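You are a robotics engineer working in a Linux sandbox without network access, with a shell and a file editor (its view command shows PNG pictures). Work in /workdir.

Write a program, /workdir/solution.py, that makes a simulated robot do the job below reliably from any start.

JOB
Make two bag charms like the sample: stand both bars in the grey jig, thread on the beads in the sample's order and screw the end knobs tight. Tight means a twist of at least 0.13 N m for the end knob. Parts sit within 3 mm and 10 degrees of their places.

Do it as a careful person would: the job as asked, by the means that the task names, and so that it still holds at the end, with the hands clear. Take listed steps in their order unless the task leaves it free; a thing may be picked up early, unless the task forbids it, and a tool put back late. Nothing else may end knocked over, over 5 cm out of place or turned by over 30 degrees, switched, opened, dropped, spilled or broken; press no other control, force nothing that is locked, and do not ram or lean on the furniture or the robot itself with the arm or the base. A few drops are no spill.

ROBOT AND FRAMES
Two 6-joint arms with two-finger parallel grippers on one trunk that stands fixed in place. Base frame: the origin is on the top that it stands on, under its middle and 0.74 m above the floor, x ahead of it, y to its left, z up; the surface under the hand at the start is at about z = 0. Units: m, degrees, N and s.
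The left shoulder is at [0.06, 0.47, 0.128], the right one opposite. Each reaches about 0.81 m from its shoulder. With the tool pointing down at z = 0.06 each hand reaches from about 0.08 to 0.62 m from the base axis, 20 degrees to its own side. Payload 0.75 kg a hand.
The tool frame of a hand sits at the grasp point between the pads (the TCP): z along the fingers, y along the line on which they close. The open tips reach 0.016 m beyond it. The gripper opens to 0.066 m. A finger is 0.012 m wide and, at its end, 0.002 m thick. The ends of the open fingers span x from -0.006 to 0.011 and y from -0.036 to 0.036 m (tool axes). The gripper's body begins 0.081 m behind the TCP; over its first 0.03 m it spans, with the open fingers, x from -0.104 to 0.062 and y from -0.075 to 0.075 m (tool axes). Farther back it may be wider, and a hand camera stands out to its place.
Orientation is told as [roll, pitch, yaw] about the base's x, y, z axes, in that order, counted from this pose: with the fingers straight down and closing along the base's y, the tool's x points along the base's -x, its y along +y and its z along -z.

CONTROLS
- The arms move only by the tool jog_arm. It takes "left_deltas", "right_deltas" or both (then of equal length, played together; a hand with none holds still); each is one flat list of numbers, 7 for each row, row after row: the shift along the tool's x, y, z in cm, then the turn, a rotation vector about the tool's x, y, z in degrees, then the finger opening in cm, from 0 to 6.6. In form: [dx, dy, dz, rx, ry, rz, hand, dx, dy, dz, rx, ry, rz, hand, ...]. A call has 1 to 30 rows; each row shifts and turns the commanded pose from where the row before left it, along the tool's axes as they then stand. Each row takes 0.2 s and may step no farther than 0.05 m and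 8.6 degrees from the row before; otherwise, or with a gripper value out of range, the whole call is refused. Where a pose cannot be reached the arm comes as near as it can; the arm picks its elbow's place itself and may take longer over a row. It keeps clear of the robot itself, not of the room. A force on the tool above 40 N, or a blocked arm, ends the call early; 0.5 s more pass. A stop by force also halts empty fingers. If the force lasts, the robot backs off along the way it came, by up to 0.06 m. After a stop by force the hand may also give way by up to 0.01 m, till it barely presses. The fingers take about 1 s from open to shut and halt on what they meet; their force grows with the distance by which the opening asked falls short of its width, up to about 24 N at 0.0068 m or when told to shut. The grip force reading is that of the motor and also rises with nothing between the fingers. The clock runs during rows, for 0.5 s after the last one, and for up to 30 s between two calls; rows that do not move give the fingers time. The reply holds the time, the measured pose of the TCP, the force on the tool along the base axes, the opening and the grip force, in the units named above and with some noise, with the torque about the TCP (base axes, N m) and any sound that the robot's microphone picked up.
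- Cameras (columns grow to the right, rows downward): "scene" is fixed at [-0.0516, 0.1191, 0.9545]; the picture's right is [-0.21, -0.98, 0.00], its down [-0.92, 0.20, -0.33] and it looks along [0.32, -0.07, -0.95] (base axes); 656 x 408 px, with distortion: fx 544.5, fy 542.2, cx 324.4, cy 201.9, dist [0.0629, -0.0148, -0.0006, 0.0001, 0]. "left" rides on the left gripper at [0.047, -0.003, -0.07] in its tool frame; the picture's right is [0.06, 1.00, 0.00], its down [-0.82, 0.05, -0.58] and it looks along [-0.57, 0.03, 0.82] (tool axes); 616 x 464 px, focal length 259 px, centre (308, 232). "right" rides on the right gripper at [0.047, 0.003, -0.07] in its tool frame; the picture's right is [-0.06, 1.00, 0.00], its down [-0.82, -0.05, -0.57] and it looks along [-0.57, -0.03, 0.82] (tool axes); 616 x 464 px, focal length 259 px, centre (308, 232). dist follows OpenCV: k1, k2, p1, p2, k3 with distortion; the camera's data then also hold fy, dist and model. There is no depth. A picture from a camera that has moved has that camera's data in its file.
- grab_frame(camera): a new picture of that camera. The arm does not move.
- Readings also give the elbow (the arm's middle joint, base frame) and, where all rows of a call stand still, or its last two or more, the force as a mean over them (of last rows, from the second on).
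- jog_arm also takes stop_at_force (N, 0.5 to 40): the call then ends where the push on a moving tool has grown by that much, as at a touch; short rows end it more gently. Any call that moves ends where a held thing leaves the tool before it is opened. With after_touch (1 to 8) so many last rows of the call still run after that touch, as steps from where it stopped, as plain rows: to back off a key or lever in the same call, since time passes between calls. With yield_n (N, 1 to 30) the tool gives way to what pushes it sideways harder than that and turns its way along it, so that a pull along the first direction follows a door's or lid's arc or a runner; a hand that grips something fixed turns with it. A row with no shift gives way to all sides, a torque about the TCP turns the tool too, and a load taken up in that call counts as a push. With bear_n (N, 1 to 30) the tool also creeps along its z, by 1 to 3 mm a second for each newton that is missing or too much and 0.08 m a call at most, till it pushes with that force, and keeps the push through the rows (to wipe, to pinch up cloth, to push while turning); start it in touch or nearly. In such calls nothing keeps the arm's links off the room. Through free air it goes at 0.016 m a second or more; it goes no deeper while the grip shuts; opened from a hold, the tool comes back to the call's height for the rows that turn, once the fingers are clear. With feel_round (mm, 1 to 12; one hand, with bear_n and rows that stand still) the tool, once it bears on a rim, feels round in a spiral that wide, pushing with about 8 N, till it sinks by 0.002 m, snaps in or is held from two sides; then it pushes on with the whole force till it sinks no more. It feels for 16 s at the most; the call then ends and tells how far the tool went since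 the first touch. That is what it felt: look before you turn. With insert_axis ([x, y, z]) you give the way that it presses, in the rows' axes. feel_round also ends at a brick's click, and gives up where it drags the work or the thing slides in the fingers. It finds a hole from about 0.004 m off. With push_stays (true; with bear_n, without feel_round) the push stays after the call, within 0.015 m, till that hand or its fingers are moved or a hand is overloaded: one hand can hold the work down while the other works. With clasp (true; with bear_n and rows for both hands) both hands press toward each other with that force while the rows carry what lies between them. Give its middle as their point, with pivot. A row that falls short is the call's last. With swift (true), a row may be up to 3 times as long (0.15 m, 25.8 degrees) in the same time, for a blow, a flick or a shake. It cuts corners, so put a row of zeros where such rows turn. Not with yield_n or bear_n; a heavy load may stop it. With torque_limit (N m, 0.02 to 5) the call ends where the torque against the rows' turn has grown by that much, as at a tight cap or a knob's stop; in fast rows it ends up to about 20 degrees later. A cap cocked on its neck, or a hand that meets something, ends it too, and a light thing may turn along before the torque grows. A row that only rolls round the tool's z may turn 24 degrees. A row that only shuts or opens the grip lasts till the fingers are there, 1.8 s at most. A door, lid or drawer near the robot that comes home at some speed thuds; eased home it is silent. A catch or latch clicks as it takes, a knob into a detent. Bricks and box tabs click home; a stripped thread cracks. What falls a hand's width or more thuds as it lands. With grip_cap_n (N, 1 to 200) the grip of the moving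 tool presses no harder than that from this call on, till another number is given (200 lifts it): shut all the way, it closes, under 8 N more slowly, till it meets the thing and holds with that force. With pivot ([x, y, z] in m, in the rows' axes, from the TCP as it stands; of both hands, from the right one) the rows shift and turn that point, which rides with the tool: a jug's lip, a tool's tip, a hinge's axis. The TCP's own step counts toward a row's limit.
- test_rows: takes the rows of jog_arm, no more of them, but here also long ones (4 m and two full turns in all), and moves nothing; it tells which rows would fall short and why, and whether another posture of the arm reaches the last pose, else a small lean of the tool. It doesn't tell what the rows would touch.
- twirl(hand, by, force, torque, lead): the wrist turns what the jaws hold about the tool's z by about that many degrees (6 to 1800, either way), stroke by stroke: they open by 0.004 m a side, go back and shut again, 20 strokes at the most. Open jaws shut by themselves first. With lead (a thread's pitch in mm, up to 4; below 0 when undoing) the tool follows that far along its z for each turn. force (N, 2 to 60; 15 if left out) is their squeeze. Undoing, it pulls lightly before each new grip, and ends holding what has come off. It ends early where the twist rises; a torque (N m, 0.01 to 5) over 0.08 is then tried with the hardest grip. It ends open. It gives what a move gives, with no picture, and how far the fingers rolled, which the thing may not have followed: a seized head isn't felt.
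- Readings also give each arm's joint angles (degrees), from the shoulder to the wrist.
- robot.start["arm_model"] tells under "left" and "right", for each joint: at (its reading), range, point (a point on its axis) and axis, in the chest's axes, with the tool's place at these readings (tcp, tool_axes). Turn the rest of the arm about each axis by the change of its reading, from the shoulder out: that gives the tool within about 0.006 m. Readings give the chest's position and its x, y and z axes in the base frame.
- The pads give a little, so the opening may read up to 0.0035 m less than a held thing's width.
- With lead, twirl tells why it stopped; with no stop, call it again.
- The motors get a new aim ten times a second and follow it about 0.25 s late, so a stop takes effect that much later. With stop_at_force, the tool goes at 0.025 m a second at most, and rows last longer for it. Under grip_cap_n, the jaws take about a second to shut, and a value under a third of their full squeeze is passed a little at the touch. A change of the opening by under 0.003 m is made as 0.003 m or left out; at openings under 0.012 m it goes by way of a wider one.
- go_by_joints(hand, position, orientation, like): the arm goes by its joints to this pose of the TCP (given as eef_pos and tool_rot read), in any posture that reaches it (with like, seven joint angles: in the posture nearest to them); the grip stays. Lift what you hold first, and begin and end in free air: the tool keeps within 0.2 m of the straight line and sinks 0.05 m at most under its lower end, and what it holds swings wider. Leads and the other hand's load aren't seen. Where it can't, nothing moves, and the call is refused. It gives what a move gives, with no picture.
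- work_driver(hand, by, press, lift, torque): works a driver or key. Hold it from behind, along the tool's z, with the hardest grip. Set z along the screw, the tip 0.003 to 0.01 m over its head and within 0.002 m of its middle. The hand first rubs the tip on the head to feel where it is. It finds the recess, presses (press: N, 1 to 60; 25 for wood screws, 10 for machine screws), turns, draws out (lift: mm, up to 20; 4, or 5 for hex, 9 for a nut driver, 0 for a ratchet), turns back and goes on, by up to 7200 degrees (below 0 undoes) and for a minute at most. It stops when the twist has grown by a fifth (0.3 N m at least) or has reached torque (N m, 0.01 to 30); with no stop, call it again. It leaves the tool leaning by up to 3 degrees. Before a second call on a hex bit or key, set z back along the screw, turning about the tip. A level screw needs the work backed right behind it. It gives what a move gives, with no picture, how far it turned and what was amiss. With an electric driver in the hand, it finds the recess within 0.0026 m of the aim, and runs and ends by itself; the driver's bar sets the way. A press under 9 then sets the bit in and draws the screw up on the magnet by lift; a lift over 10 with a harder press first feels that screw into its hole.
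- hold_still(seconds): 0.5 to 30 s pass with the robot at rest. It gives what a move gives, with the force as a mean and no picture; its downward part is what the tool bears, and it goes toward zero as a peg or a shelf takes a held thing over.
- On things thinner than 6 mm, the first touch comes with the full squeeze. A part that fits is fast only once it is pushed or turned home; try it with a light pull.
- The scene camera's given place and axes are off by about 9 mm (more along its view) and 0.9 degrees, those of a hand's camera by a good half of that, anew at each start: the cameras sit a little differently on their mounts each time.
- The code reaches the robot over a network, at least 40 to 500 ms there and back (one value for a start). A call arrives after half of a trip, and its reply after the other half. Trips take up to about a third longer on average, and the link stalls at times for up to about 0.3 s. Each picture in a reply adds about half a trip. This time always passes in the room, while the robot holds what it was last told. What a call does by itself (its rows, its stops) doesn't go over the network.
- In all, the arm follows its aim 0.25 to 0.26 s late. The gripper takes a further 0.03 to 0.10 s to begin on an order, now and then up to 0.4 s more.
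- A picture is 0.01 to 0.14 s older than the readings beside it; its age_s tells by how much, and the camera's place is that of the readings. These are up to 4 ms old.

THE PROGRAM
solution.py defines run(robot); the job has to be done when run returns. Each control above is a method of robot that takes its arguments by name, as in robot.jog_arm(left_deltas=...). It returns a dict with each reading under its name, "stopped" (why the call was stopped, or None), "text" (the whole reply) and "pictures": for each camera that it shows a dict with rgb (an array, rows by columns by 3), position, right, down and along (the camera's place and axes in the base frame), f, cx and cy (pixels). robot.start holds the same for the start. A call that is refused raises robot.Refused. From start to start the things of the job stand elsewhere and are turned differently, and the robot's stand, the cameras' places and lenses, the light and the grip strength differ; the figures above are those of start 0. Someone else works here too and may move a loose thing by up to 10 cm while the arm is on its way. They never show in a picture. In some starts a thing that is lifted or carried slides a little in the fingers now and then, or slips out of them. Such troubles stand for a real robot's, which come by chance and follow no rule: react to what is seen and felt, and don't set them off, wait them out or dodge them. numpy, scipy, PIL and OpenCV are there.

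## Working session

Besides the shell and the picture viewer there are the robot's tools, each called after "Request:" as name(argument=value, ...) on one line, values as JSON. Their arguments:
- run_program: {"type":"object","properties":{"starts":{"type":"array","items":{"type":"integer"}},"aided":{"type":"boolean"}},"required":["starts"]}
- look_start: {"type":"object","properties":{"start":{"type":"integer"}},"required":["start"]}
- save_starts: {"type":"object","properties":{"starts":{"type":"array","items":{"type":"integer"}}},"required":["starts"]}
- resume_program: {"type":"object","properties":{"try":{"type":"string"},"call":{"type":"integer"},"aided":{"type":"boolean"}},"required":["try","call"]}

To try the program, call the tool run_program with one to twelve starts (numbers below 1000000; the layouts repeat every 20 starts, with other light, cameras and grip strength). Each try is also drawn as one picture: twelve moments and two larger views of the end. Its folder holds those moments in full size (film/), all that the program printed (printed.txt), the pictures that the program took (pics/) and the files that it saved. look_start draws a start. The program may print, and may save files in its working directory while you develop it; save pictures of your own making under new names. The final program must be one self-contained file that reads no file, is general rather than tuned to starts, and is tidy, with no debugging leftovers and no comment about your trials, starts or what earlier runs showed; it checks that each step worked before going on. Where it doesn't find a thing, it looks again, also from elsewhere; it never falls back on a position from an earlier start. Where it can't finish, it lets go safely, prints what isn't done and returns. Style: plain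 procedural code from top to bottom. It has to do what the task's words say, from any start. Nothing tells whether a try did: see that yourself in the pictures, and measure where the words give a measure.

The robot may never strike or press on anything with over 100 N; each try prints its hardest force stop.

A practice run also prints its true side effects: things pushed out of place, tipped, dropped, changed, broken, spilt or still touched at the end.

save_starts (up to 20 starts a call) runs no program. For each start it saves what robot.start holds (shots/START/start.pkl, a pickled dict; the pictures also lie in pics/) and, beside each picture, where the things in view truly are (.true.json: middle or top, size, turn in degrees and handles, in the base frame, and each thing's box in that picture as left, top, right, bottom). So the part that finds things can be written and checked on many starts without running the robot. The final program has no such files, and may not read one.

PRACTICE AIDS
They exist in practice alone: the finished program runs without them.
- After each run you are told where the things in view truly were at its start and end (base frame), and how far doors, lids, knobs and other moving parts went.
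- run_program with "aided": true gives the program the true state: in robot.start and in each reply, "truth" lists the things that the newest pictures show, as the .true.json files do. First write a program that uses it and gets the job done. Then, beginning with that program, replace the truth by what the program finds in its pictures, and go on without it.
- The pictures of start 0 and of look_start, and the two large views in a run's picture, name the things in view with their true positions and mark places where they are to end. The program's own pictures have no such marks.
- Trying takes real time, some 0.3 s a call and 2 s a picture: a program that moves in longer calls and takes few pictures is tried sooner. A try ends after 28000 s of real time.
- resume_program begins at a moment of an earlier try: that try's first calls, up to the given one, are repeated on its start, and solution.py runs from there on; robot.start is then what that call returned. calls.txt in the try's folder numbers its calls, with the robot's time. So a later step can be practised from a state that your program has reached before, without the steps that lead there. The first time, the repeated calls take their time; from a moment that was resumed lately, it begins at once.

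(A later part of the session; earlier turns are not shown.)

```bash
cd /workdir && ls && wc -l src/* && cat build.sh && cat src/a_base.py src/b_motion.py src/b_motion2.py
```

```text
build.sh
crop.py
dbg.py
dev
ev.py
exp1.py
exp2.py
exp3.py
exp4.py
exp5.py
exp6.py
lib0.py
lib1.py
lint.py
mk.py
mont.py
off.py
p1.py
p2.py
pics
plot.py
pnp0.py
runs
shots
sol_038.py
solution.py
solution_015.py
src
src_bak1
src_bak2
src_bak3
src_bak4
start0
sub.py
t1.py
t2.py
t20.py
t21.py
t22.py
t23.py
t24.py
t25.py
t26.py
t27.py
t28.py
t29.py
t3.py
t30.py
t31.py
t32.py
t33.py
t34.py
t35.py
t36.py
t37.py
t38.py
t39.py
t4.py
t40.py
t41.py
t42.py
t43.py
t44.py
t45.py
t46.py
t47.py
t48.py
t49.py
t5.py
t50.py
t6.py
t7.py
t8.py
t9.py
v
vis0.py
  230 src/a_base.py
   96 src/b_motion.py
  132 src/b_motion2.py
  190 src/c_vision.py
  235 src/d_things.py
  122 src/e_calib.py
  156 src/f_room.py
  131 src/g_bars.py
  143 src/h_pick.py
  194 src/i_thread.py
   87 src/j_job.py
 1716 total
#!/bin/bash
# build.sh final | build.sh [dev files...]
if [ "$1" = final ]; then cat src/[a-y]_*.py | grep -v '# dev$' > solution.py
else cat src/[a-y]_*.py dev/hooks.py "$@" > solution.py; fi
python -c "import ast;ast.parse(open('solution.py').read())"
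"""Make two bag charms like the sample.

The right hand stands the bars in the jig and screws on the knobs; the left hand threads the beads.
Both arms are first calibrated by looking at the jig, and every thing is measured with the hand's
own camera just before it is taken or put in place. Poses are 4 x 4 matrices, in metres and radians.
"""
from types import SimpleNamespace

import cv2
import numpy as np
from scipy import ndimage
from scipy.optimize import least_squares
from scipy.spatial.transform import Rotation

MM = 0.001
DEG = np.pi / 180
UP = np.array([0.0, 0.0, 1.0])
TOOL_DOWN = np.diag([-1.0, 1.0, -1.0])
JOINTS = [0, 1, 3, 4, 5, 6]
OPEN = 66 * MM
FINGERTIP, PAD_WIDTH = 16 * MM, 13 * MM
WRIST = 200 * MM
ROW_LIMITS = np.array([49 * MM, 8.4 * DEG])

BEADS_ON_A_BAR = 5
SKY = 0.185
LEANS = np.radians([0, 12, -12, 24, -24, 35, -35, 40])
WORK_MIDDLE = np.array([0.25, -0.04, 0.0])

JIG_SIZE = np.array([140, 60, 24]) * MM
SLOT_SIZE = np.array([14.9, 4.8]) * MM
SLOT_PLACES = (-35 * MM, 35 * MM)
HOLDER_SIZE = np.array([100, 45, 22]) * MM
HOLDER_PLACES = (-25 * MM, 25 * MM)
SAMPLE_SIZE = np.array([60, 90, 26]) * MM
PLATE_SIZE = np.array([6, 70, 150]) * MM
PLATE_PLACE = 24 * MM
SAMPLE_STACK = np.array([-6, 0, 24]) * MM
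TRAY_FLOOR = 4 * MM

# A bar's frame lies in the middle of its collar's underside, with x along the tab's width.
TAB_SIZE = np.array([14, 4, 16]) * MM
COLLAR_RADIUS, COLLAR_HEIGHT = 7 * MM, 9 * MM
SHAFT_RADIUS, BAR_HEIGHT = 2 * MM, 82 * MM
BAR_GRIP = 41 * MM

# Each kind of round thing: its radius, its height, the radius of its flat ends and its hue.
KINDS = {
    "teal": (7.3 * MM, 14 * MM, 5.6 * MM, 175),
    "white": (8.05 * MM, 10 * MM, 6.5 * MM, None),
    "pink": (9.7 * MM, 16 * MM, 5.7 * MM, 338),
    "yellow": (8.05 * MM, 10 * MM, 6.5 * MM, 48),
    "blue": (8.35 * MM, 13 * MM, 5.3 * MM, 228),
    "red": (9.7 * MM, 16 * MM, 5.7 * MM, 1),
    "purple": (7.3 * MM, 14 * MM, 5.6 * MM, 272),
    "knob": (7.55 * MM, 16 * MM, 7.55 * MM, 37),
}
BEADS = [kind for kind in KINDS if kind != "knob"]
BORE_RADIUS, COUNTERSINK = 2.5 * MM, 1.3 * MM
KNOB_PROFILE = np.array([[6.6, -8], [7.6, -7], [7.6, 2], [6.9, 4.4], [4.3, 6.7], [0, 8]]) * MM
THREAD_START, THREAD_PITCH, THREAD_TURNS = 5.7 * MM, 0.7 * MM, 6
TIGHT = 0.13


class Trouble(Exception):
    """A step has not worked."""


class Dropped(Trouble):
    """A held thing has left the fingers."""


# ---------------------------------------------------------------- geometry

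def pose(position=(0, 0, 0), axes=None):
    result = np.eye(4)
    result[:3, 3] = position
    if axes is not None:
        result[:3, :3] = axes
    return result


def rotation(vector):
    return cv2.Rodrigues(np.asarray(vector, float))[0]


def rotation_vector(axes):
    return Rotation.from_matrix(axes).as_rotvec()


def nudge(six):
    """The pose of a small shift (first three numbers) and turn (last three)."""
    return pose(six[:3], rotation(six[3:]))


def difference(start, end):
    """The shift and turn that lead from one pose to another, in the axes of the first."""
    step = inverse(start) @ end
    return np.r_[step[:3, 3], rotation_vector(step[:3, :3])]


def inverse(frame):
    return pose(-frame[:3, :3].T @ frame[:3, 3], frame[:3, :3].T)


def apply(frame, points):
    return np.asarray(points) @ frame[:3, :3].T + frame[:3, 3]


def shifted(frame, shift):
    return pose(frame[:3, 3] + shift, frame[:3, :3])


def unit(vectors):
    return vectors / np.maximum(np.linalg.norm(vectors, axis=-1, keepdims=True), 1e-12)


def flat_pose(x, y, yaw, z=0.0):
    return pose([x, y, z], rotation(UP * yaw))


def level(frame, height):
    return flat_pose(frame[0, 3], frame[1, 3], heading(frame[:3, 0]), height)


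def heading(vector):
    return np.arctan2(vector[1], vector[0])


def wrap(angle):
    return (angle + np.pi) % (2 * np.pi) - np.pi


def tool_axes(yaw, lean=0.0):
    """Tool axes with the camera looking towards yaw and the fingers leaning that way by lean."""
    return rotation(UP * yaw) @ rotation([0, -lean, 0]) @ TOOL_DOWN


def true_axes(columns):
    u, _, v = np.linalg.svd(np.array(columns, float).T)
    return u @ v


# ---------------------------------------------------------------- arm model

def read_pose(reply, name):
    turn = Rotation.from_euler("xyz", reply[name + "_tool_rot"], degrees=True)
    return pose(reply[name + "_eef_pos"], turn.as_matrix() @ TOOL_DOWN)


def told_camera(picture):
    return pose(picture["position"], true_axes([picture[key] for key in ("right", "down", "along")]))


def make_arm(robot, name, room):
    start = robot.start
    model = start["arm_model"][name]
    chest = np.array(start["chest position"])
    arm = SimpleNamespace(robot=robot, name=name, side=1 if name == "left" else -1, whites=[])
    arm.room, arm.room_floor = room, SKY - 0.02
    arm.zero = np.radians(model["at"])[JOINTS]
    arm.limits = np.radians(model["range"])[JOINTS]
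    arm.points = np.array(model["point"])[JOINTS] + chest
    arm.axes = unit(np.array(model["axis"])[JOINTS])
    arm.home = pose(model["tcp"] + chest, true_axes(model["tool_axes"]))
    arm.told_mount = inverse(read_pose(start, name)) @ told_camera(start["pictures"][name])
    arm.mount = arm.told_mount
    arm.offsets = np.zeros(6)
    arm.base = np.eye(4)
    arm.lead = np.zeros(6)
    arm.grip, arm.holding, arm.source = OPEN, None, None
    take_readings(arm, start)
    return arm


def forward(arm, joints):
    """The tool's pose and its Jacobian at these joint angles, by the robot's own model."""
    frame = np.eye(4)
    axes, points = [], []
    for axis, point, angle in zip(arm.axes, arm.points, joints - arm.zero):
        axes.append(frame[:3, :3] @ axis)
        points.append(apply(frame, point))
        turn = rotation(axis * angle)
        frame = frame @ pose(point - turn @ point, turn)
    tool = frame @ arm.home
    return tool, np.vstack([np.cross(axes, tool[:3, 3] - np.array(points)).T, np.transpose(axes)])


def solve_joints(arm, goal, joints):
    """Joint angles near the given ones at which the robot's own model reaches the goal, or None."""
    for _ in range(30):
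        tool, jacobian = forward(arm, joints)
        miss = np.r_[goal[:3, 3] - tool[:3, 3], rotation_vector(goal[:3, :3] @ tool[:3, :3].T)]
        if np.abs(miss).max() < 1e-5:
            return joints
        step = np.linalg.solve(jacobian.T @ jacobian + 1e-6 * np.eye(6), jacobian.T @ miss)
        joints = joints + step * min(1.0, 0.4 / np.abs(step).max())
    return None


def take_readings(arm, reply):
    coarse = np.radians(reply[arm.name + "_joint angles"])[JOINTS]
    fine = solve_joints(arm, read_pose(reply, arm.name), coarse)
    arm.joints = coarse if fine is None else fine
    arm.width = reply[arm.name + "_grip_width"]
    arm.force = np.array(reply.get(arm.name + "_mean force", reply[arm.name + "_force"]))


def tool_pose(arm, joints=None):
    """Where the tool truly is, by the calibration."""
    return arm.base @ forward(arm, (arm.joints if joints is None else joints) + arm.offsets)[0]


def solve_true(arm, goal, joints):
    found = solve_joints(arm, inverse(arm.base) @ goal, joints + arm.offsets)
    return None if found is None else found - arm.offsets


def joints_for(arm, goal, spare=0.0):
    """The joint readings at which the tool truly has this pose, or None unless it is in reach with this to spare."""
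    wrist = apply(inverse(arm.base) @ goal, [0, 0, -WRIST]) - arm.points[1]
    if not 0.14 + spare < np.linalg.norm(wrist) < 0.602 - spare:
        return None
    roll = arm.side * wrap(heading(goal[:3, 1]) - np.pi / 2 - heading(wrist))
    joints = solve_true(arm, goal, np.array([-arm.side * heading(wrist), 15 * DEG, 80 * DEG, 0, 75 * DEG, roll]))
    if joints is None:
        return None
    joints[5] = wrap(joints[5])
    margins = np.r_[joints - arm.limits[:, 0], arm.limits[:, 1] - joints, joints[4] - 11 * DEG, 79 * DEG - abs(joints[3])]
    return joints if margins.min() > 2.5 * DEG + spare / WRIST else None


# ---------------------------------------------------------------- moving

def control(arm, name, **arguments):
    reply = getattr(arm.robot, name)(**arguments)
    take_readings(arm, reply)
    if arm.holding and reply["stopped"]:
        take_readings(arm, arm.robot.hold_still(seconds=0.5))
    if arm.holding and arm.width < (1.2 * MM if arm.holding == "bar" else 9 * MM):
        lost, arm.holding, arm.lead = arm.holding, None, np.zeros(6)
        raise Dropped(f"a {lost} part has slipped out of the {arm.name} hand")
    return reply


def send_rows(arm, steps, **options):
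    rows = [np.r_[step[:3] * 100, step[3:] / DEG, arm.grip * 100] for step in steps]
    return control(arm, "jog_arm", **{arm.name + "_deltas": np.ravel(rows).tolist()}, **options)


def friction_band(joints):
    """How far the command must lead each joint before it moves; for the shoulder this grows with the reach."""
    return np.radians([0.1, 0.55, 0.4, 0.22, 0.25, 0.08]) + [0, 0.008 * joints[1], 0, 0, 0, 0]


def send_aims(arm, aims, last_lead, **options):
    """Take the commanded pose through these joint angles, and keep track of how far it leads the arm."""
    before, steps = arm.joints, []
    for start, end in zip([arm.joints + arm.lead] + aims, aims):
        for count in range(1, 100):
            frames = [forward(arm, joints)[0] for joints in np.linspace(start, end, count + 1)]
            parts = np.array([difference(*pair) for pair in zip(frames, frames[1:])])
            if np.all(np.linalg.norm(parts.reshape(-1, 2, 3), axis=2) < ROW_LIMITS):
                break
        steps.extend(parts)
    for first in range(0, len(steps), 30):
        if send_rows(arm, steps[first:first + 30], **options)["stopped"]:
            arm.lead = np.zeros(6)
            return False
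    dragged = (arm.joints - before) * np.sign(last_lead) > 0.3 * DEG
    band = friction_band(arm.joints)
    left_over = np.clip(aims[-1] - arm.joints, -1.3 * band, 1.3 * band)
    arm.lead = np.where(dragged & (np.abs(last_lead) > 0.9 * band), last_lead, left_over)
    return True


def line_path(arm, start, goal, step):
    """Joint angles that carry the tool along a straight line, while it turns as the joints allow."""
    ends = [tool_pose(arm, start), tool_pose(arm, goal)]
    turning = [tool_pose(arm, start + (goal - start) * share) for share in np.linspace(0, 1, 5)]
    turn = max(np.linalg.norm(difference(*pair)[3:]) for pair in zip(turning, turning[1:])) * 4
    count = int(1.3 * max(np.linalg.norm(ends[1][:3, 3] - ends[0][:3, 3]) / step, turn / (7 * DEG))) + 1
    path = []
    for share in np.arange(1, count + 1) / count:
        share -= 0.3 * np.sin(2 * np.pi * share) / (2 * np.pi)
        joints = start + (goal - start) * share
        frame = pose(ends[0][:3, 3] * (1 - share) + ends[1][:3, 3] * share, tool_pose(arm, joints)[:3, :3])
        straight = solve_true(arm, frame, joints)
        path.append(joints if straight is None else straight)
    return path


def move(arm, *goals, step=42 * MM, **options):
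    """Move the tool through these poses. The command leads each joint by its friction band."""
    joints, lead, aims = arm.joints, arm.lead, []
    for goal in goals:
        target = joints_for(arm, goal)
        if target is None:
            raise Trouble(f"the {arm.name} hand cannot reach {np.round(goal[:3, 3], 3)}")
        for point in line_path(arm, joints, target, step):
            change = point - joints
            share = np.minimum(np.abs(change) / (0.1 * DEG), 1)
            lead = lead + (np.sign(change) * friction_band(point) - lead) * share
            joints = point
            aims.append(joints + lead)
    return send_aims(arm, aims, lead, **options)


def miss_of(arm, goal):
    return tool_pose(arm)[:3, 3] - goal[:3, 3]


def settle(arm, goal, tolerance, tries):
    for _ in range(tries):
        if np.linalg.norm(miss_of(arm, goal) * [1, 1, 0.5]) < tolerance or not move(arm, goal):
            break


def relax(arm):
    """Take the strain off the joints, so that the arm does not creep."""
    send_aims(arm, [arm.joints], np.zeros(6))


def set_grip(arm, opening, **options):
    arm.grip, arm.holding = opening, None
    return send_rows(arm, [np.zeros(6)], **options)


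# ---------------------------------------------------------------- keeping clear

def hand_boxes(opening, overhang=0.0):
    """Boxes in the tool's frame that hold the fingers, a thing that juts out of them, the body and the camera."""
    depths = np.array([0, 10, 22, 36, 52, 72, 97]) * MM
    boxes = []
    for near, far in zip(depths, depths[1:]):
        side = min(opening / 2 + 2 * MM + 0.48 * far, 75 * MM)
        boxes.append([[-6 * MM - 0.38 * far, -side, FINGERTIP - far], [9 * MM + 0.15 * far, side, FINGERTIP - near]])
    boxes.append([[-8 * MM, -8 * MM, 0], [8 * MM, 8 * MM, FINGERTIP + overhang]])
    boxes.append([[-0.104, -0.075, -0.2], [0.062, 0.075, -0.081]])
    boxes.append([[0.045, -0.023, -0.09], [0.066, 0.023, -0.058]])
    boxes.append([[0.03, -0.023, -0.102], [0.078, 0.023, -0.07]])
    return np.array(boxes)


def lowest_point(frame, boxes):
    return frame[2, 3] + np.minimum(boxes[:, 0] * frame[2, :3], boxes[:, 1] * frame[2, :3]).sum(axis=1).min()


def clearance(frame, boxes, points):
    """How far the hand is from the nearest of these points; below zero, how deep it is in them."""
    near = points[np.linalg.norm(points - frame[:3, 3], axis=1) < 0.22]
    local = apply(inverse(frame), near)[:, None]
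    outside = np.maximum(boxes[:, 0] - local, local - boxes[:, 1])
    gaps = np.linalg.norm(np.maximum(outside, 0), axis=2) + np.minimum(outside.max(axis=2), 0)
    return gaps.min(initial=0.1)


def obstacles(room, *left_out):
    return np.vstack([np.zeros((0, 3))] + [points for name, points in room.items() if name not in left_out])


def block_points(frame, size, middle=(0, 0)):
    """Points all over a block that stands on the table."""
    spans = [np.linspace(-side / 2, side / 2, int(side / 0.012) + 2) for side in size]
    points = np.stack(np.meshgrid(*spans), axis=-1).reshape(-1, 3) + [*middle, size[2] / 2 - frame[2, 3]]
    return apply(frame, points)


def post_points(place, radius, top):
    heights = np.arange(top, 0, -0.01)
    ring = radius * np.array([[np.cos(angle), np.sin(angle)] for angle in np.arange(6) * np.pi / 3])
    return np.array([[*(place[:2] + offset), height] for offset in ring for height in heights])


def raised(arm, frame, height):
    """The pose at this height over the given one, or nearer to the shoulder where that is out of reach."""
    inward = unit((arm.points[1] - frame[:3, 3]) * [1, 1, 0])
    for pull in np.arange(0, 0.2, 0.015):
        higher = shifted(frame, UP * max(height - frame[2, 3], 0) + inward * pull)
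        if joints_for(arm, higher) is not None:
            return higher
    return None


def lift(arm, rise):
    """Raise the hand by this much."""
    frame = tool_pose(arm)
    goal = raised(arm, frame, frame[2, 3] + rise)
    if goal is None:
        send_rows(arm, [np.r_[frame[2, :3] * rise / 5, 0, 0, 0]] * 5)
    else:
        move(arm, goal)


def lower(arm, goal_at, heights):
    for height in heights:
        move(arm, goal_at(height))


def travel(arm, goal, overhang=0.0):
    """Go up, across and down to the goal, as low as the things on the way allow."""
    boxes = hand_boxes(max(arm.grip, arm.width), overhang)
    points = obstacles(arm.room)
    start = tool_pose(arm)
    best = None
    for height in [max(start[2, 3], goal[2, 3]), 0.1, 0.135, 0.17, 0.205, 0.24, 0.28]:
        if height < max(start[2, 3], goal[2, 3]):
            continue
        stops = [raised(arm, start, height), raised(arm, goal, height)]
        if any(stop is None for stop in stops):
            continue
        way = [tool_pose(arm, joints) for joints in line_path(arm, *(joints_for(arm, stop) for stop in stops), 0.02)]
        room = min(min(clearance(frame, boxes, points), lowest_point(frame, boxes) - arm.room_floor) for frame in way)
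        if best is None or room > best[0]:
            best = room, stops
        if room > 15 * MM:
            break
    stops = [] if best is None else [stop for stop, end in zip(best[1], (start, goal))
                                     if np.linalg.norm(stop[:3, 3] - end[:3, 3]) > 5 * MM]
    if not move(arm, *stops, goal):
        raise Trouble(f"the {arm.name} hand was stopped on its way")


def park(arm):
    travel(arm, pose([0.32, arm.side * 0.4, 0.29], tool_axes(0)))


def choose(arm, options, opening, *left_out):
    """The option whose poses are all in reach and that costs least, counting tight places and a stretched arm."""
    boxes, points = hand_boxes(opening), obstacles(arm.room, *left_out)
    best, least = None, np.inf
    for option in sorted(options, key=lambda option: option.cost):
        if option.cost > least:
            break
        room = min(min(clearance(frame, boxes, points), lowest_point(frame, boxes[-3:]) - 8 * MM)
                   for frame in option.poses)
        cost = option.cost + (max(0.0, 14 * MM - room) / (6 * MM)) ** 2
        if room > 0 and cost < least:
            joints = [joints_for(arm, frame, 8 * MM) for frame in option.poses]
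            if all(angles is not None for angles in joints):
                cost += max(0.0, 32 * DEG - min(angles[2] for angles in joints)) / (15 * DEG)
                if cost < least:
                    best, least = option, cost
                    best.room = room  # dev
    if best is not None:
        best.cost = least
        if hasattr(best, 'lean'): say('  chose cost %.2f room %.0f' % (least, best.room / MM), {k: round(v / DEG) for k, v in vars(best).items() if k in ('yaw', 'lean')})  # dev
    return best


def cheapest(plans):
    return min((plan for plan in plans if plan is not None), key=lambda plan: plan.cost, default=None)


def yaws_from(arm, place, step=15 * DEG):
    """All headings for the hand over this place, each with its turn away from straight outward."""
    outward = heading(place - arm.points[1])
    return [(outward + turn, abs(turn)) for turn in np.arange(-165 * DEG, 166 * DEG, step)]
```

```bash
cd /workdir && cat src/i_thread.py src/j_job.py
```

```text
# ---------------------------------------------------------------- threading

def tip_of(job, k):
    return apply(jig_slot(job, k), [0, 0, BAR_HEIGHT])


def over_tip(tip, kind, held, yaw, rise):
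    """The tool's pose at which the held thing is upright, with its underside so far above the bar's tip."""
    return pose(tip + UP * (KINDS[kind][1] / 2 + rise), rotation(UP * yaw)) @ inverse(held)


def plain_grip(lean=0.0):
    return pose([0, 0, 11 * MM], tool_axes(0, lean).T)


def threading_plan(job, arm, k, kind, held):
    """The best heading for the hand at the bar, or None."""
    tip = tip_of(job, k)
    options = [SimpleNamespace(cost=0.3 * off, yaw=yaw,
                               poses=[over_tip(tip, kind, held, yaw, rise) for rise in (32 * MM, -24 * MM)])
               for yaw, off in yaws_from(arm, tip)]
    return choose(arm, options, 30 * MM, ("charm", k), "jig")


def leans_at_bar(job, arm, k, kind):
    """The leans of the hand at which it can bring a thing to this bar, each with its cost."""
    plans = {lean: threading_plan(job, arm, k, kind, plain_grip(lean)) for lean in LEANS}
    return {lean: plan.cost + 5 * abs(lean) for lean, plan in plans.items() if plan is not None}


def look_at_bar(job, arm, k, kind, held, rise):
    """Hover over the bar and measure the jig from there. Gives the picture and the hand's heading."""
    for _ in range(3):
        plan = threading_plan(job, arm, k, kind, held)
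        if plan is None:
            raise Trouble("a bar is out of reach")
        hover = over_tip(tip_of(job, k) + rotation(UP * plan.yaw) @ [2 * MM, 0, 0], kind, held, plan.yaw, rise)
        travel(arm, hover, 5 * MM)
        settle(arm, hover, 2 * MM, 2)
        view = look(arm)
        if jig_in_place(job, view):
            return view, plan.yaw
        find_jig_again(job, arm)
    raise Trouble("the jig cannot be measured")


def slide_on(arm, goal, deepest):
    """Lower the held thing in short steps until something bears it. Gives its depth under the bar's tip."""
    free, width = 3.5, arm.width
    for rise in np.array([19, 12, 8, 5, 2.5, 0, -2.5, -5, -8, -12, -19]) * MM:
        if rise < -deepest or miss_of(arm, goal(rise))[2] < 1.5 * MM:
            continue
        move(arm, goal(rise))
        rep(arm, goal(rise), ' at %.1f' % (rise / MM))  # dev
        if rise > 6 * MM:
            free = max(free, arm.force[2])
        elif arm.force[2] > free + 3.5 or arm.width < width - 0.6 * MM or miss_of(arm, goal(rise))[2] > 6.5 * MM:
            break
    return -miss_of(arm, goal(0))[2]


def set_on_bar(job, arm, k, held):
    """Lower the held thing over the bar's tip, let go of it and lift the hand."""
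    kind = arm.holding
    deepest, enough = (9 * MM, 3.2 * MM) if kind == "knob" else (20 * MM, 8 * MM)
    around = grid(np.eye(3)[0], 5 * MM, np.eye(3)[1], 5 * MM, 0.2 * MM)
    for ahead, aside in np.array([[0, 0], [0, 0], [1.5, 0], [-1.5, 0], [0, 0], [0, 1.3], [0, -1.3], [3, 0], [-3, 0]]):
        view, yaw = look_at_bar(job, arm, k, kind, held, 30 * MM)
        held = measure_held(view, held)
        tip = tip_of(job, k) + tip_shift(view, tip_of(job, k), around)
        say('  AIM', np.round(apply(view.tool, held[:3, 3]) - tip, 5).tolist(), 'yaw %.0f' % (yaw / DEG))  # dev
        aim = tip + rotation(UP * yaw) @ [ahead * MM, aside * MM, 0]
        if slide_on(arm, lambda rise: over_tip(aim, kind, held, yaw, rise), deepest) > enough:
            relax(arm)
            set_grip(arm, opening_for(kind))
            lift(arm, deepest + 25 * MM)
            return
        say('MISSED', kind)  # dev
        lift(arm, 15 * MM)
    raise Trouble(f"a {kind} part does not go onto its bar")


def load_bar(job, k, kind):
    """Bring a part to the bar, unless one was let go there and has not been looked at yet."""
    charm = job.charms[k]
    if charm.last_grip is None:
        held = fetch(job, k, kind)
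        try:
            set_on_bar(job, job.working, k, held)
        except Dropped:
            say('DROPPED', kind, tool_pose(job.working)[:3, 3] / MM)  # dev
            clear_hand(job.working)
        charm.last_grip = held


def thread_bead(job, k, kind):
    load_bar(job, k, kind)
    charm = job.charms[k]
    view, _ = look_at_bar(job, job.working, k, kind, charm.last_grip, 26 * MM)
    charm.last_grip = None
    foot = apply(jig_slot(job, k), UP * (COLLAR_HEIGHT + sum(KINDS[bead][1] for bead in charm.beads)))
    say('THREADED', kind, '%.2f' % side_share(view, foot, kind))  # dev
    if side_share(view, foot, kind) < 0.45:
        raise Trouble(f"a {kind} bead has not got onto its bar")
    charm.beads.append(kind)


# ---------------------------------------------------------------- screwing

def knob_depth(charm):
    """How far the knob's underside is below the bar's tip."""
    return THREAD_START + min(charm.turned / (2 * np.pi), THREAD_TURNS) * THREAD_PITCH


def knob_on_bar(job, arm, k):
    """Look for a knob on this bar. Gives the place of the tip inside it, or None."""
    arm.grip = opening_for("knob")
    view, _ = look_at_bar(job, arm, k, "knob", plain_grip(), 26 * MM)
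    rise = UP * (KINDS["knob"][1] / 2 - knob_depth(job.charms[k]))
    fit = fit_round(view, "knob", pose(tip_of(job, k) + rise), grid(np.eye(3)[0], 6 * MM, np.eye(3)[1], 6 * MM),
                    np.r_[3 * MM, 3 * MM, 0.3 * MM, [0.01 * DEG] * 3])
    say('KNOB on bar %.2f c%.2f s%.2f' % (fit.score, fit.colour, fit.strength), (fit.pose[:3, 3] - rise - tip_of(job, k)) / MM)  # dev
    return fit.pose[:3, 3] - rise if fit.score > 0.3 and fit.colour > 0.7 else None


def roll(arm, angle, row=20 * DEG, lead=0.0, **options):
    count = int(np.ceil(abs(angle) / row - 0.01)) or 1
    step = np.array([0, 0, lead / (2 * np.pi), 0, 0, 1]) * angle / count
    reply = send_rows(arm, [step] * count, **options)
    if reply["stopped"]:
        arm.lead = np.zeros(6)
    return reply


def around_knob(arm, tip, rise):
    """The upright pose round the knob, with the hand's heading as it is."""
    return over_tip(tip, "knob", plain_grip(), heading(tool_pose(arm)[:3, 1]) - np.pi / 2, rise)


def stroke(arm, charm, tip, angle, row, limit):
    """Take the knob anew, press it down a little and turn it. Gives the twist felt, or None if the grip was lost."""
    roll(arm, -angle / 2 - arm.joints[5])
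    goal = around_knob(arm, tip, -knob_depth(charm))
    settle(arm, goal, 1.3 * MM, 8)
    rep(arm, goal, ' regrip')  # dev
    set_grip(arm, 0)
    if arm.width < 9 * MM:
        raise Trouble("the fingers have not closed on the knob")
    move(arm, shifted(tool_pose(arm), -UP * 2 * MM))
    start = arm.joints[5]
    reply = roll(arm, angle, row, THREAD_PITCH, torque_limit=limit)
    charm.turned += arm.joints[5] - start
    gripped = arm.width > 9 * MM
    say('   stroke %.0f of %.0f' % ((arm.joints[5] - start) / DEG, angle / DEG), 'Tz', reply[arm.name + '_torque'][2], 'w %.1f' % (arm.width / MM), 'STOP' * bool(reply['stopped']), knob_truth(arm))  # dev
    relax(arm)
    set_grip(arm, opening_for("knob"))
    return (limit if reply["stopped"] else reply[arm.name + "_torque"][2]) if gripped else None


def screw_down(arm, charm, tip):
    """Spin the knob down in long strokes and tighten it in short ones."""
    lower(arm, lambda rise: around_knob(arm, tip, rise - knob_depth(charm)), (12 * MM, 0))
    for _ in range(20):
        twist = stroke(arm, charm, tip, 220 * DEG, 15 * DEG, 0.1)
        if twist is not None and twist < 0.1:
            continue
        twists = []
        for _ in range(6):
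            twist = stroke(arm, charm, tip, 30 * DEG, 6 * DEG, TIGHT + 0.03)
            twists += [] if twist is None else [twist]
            if len(twists) >= 3 and (max(twists[-2:]) >= TIGHT or np.mean(twists) < 0.085):
                break
        say('TIGHTENED? turned %.0f' % (charm.turned / DEG), twists)  # dev
        if twists and np.mean(twists) > 0.085:
            return
    raise Trouble("a knob does not get tight")


def screw_knob(job, k):
    load_bar(job, k, "knob")
    charm = job.charms[k]
    upright = threading_plan(job, job.right, k, "knob", plain_grip())
    arm = bring_out(job, job.left if upright is None else job.right)
    tip = knob_on_bar(job, arm, k)
    if tip is None:
        charm.last_grip, charm.turned = None, 0.0
        raise Trouble("a knob has not stayed on its bar")
    screw_down(arm, charm, tip)
    lift(arm, 35 * MM)
    if knob_on_bar(job, arm, k) is None:
        raise Trouble("a knob is not to be seen on its bar")
    charm.tight = True


# ---------------------------------------------------------------- the job

def bring_out(job, arm):
    """Give this arm the table to itself."""
    if job.working is not arm:
        park(job.working)
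        job.working = arm
    return arm


def clear_hand(arm):
    """Put what the hand holds back where it came from, open the fingers and lift them clear."""
    if arm.holding:
        try:
            travel(arm, shifted(arm.source, UP * 0.05), 45 * MM)
            lower(arm, lambda rise: shifted(arm.source, UP * rise), np.array([26, 20, 14, 8, 1]) * MM)
        except Trouble as trouble:
            print(f"While putting a part back: {trouble}.")
    set_grip(arm, max(arm.grip, 30 * MM))
    lift(arm, max(0.16 - tool_pose(arm)[2, 3], 0.01))


def persist(job, step, *arguments):
    """Try a step until it has worked, but not for ever."""
    for tries_left in reversed(range(6)):
        try:
            return step(job, *arguments)
        except Trouble as trouble:
            say('TROUBLE', step.__name__, trouble, tool_pose(job.working)[:3, 3] / MM)  # dev
            clear_hand(job.working)
            if not tries_left:
                raise
            print(f"Trying again, as {trouble}.")


def prepare_left(job):
    """Calibrate the left arm, and find the beads with it."""
    arm = bring_out(job, job.left)
    job.jig, views = calibrate(arm, job.jig)
    show_cal(arm)  # dev
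    arm.room_floor = 0.02
    update_room(job)
    for view in views:
        note_things(job, view)
    beads = [thing.pose[:3, 3] for thing in job.loose if thing.kind != "knob"]
    note_things(job, look_from_above(arm, np.median(beads, axis=0) if beads else np.array([0.28, 0.2])))
    say(show_loose(job))  # dev


def make_charms(job):
    bring_out(job, job.right)
    survey(job)
    order = persist(job, read_sample)
    prepare_left(job)
    for _ in job.charms:
        persist(job, move_bar)
    for k in range(2):
        for kind in order:
            persist(job, thread_bead, k, kind)
    for k in range(2):
        persist(job, screw_knob, k)


def report(job):
    for number, charm in enumerate(job.charms, 1):
        undone = [words for words, done in (("its bar does not stand in the jig", charm.standing),
                                            ("it lacks beads", len(charm.beads) == BEADS_ON_A_BAR),
                                            ("it has no tight knob", charm.tight)) if not done]
        print(f"Charm {number} is " + ("not done: " + ", ".join(undone) if undone else "done") + ".")


def run(robot):
    robot = Proxy(robot)  # dev
    job = SimpleNamespace(room={}, loose=[], in_holder=[True, True])
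    job.left, job.right = make_arm(robot, "left", job.room), make_arm(robot, "right", job.room)
    job.charms = [SimpleNamespace(standing=False, beads=[], last_grip=None, turned=0.0, tight=False) for _ in range(2)]
    job.working = job.left
    DEV.job = job  # dev
    for stage in (make_charms, lambda job: clear_hand(job.working), lambda job: park(job.working)):
        try:
            stage(job)
        except (Trouble, robot.Refused) as trouble:
            print(f"Stopped, as {trouble}.")
    report(job)
    summary()  # dev
```

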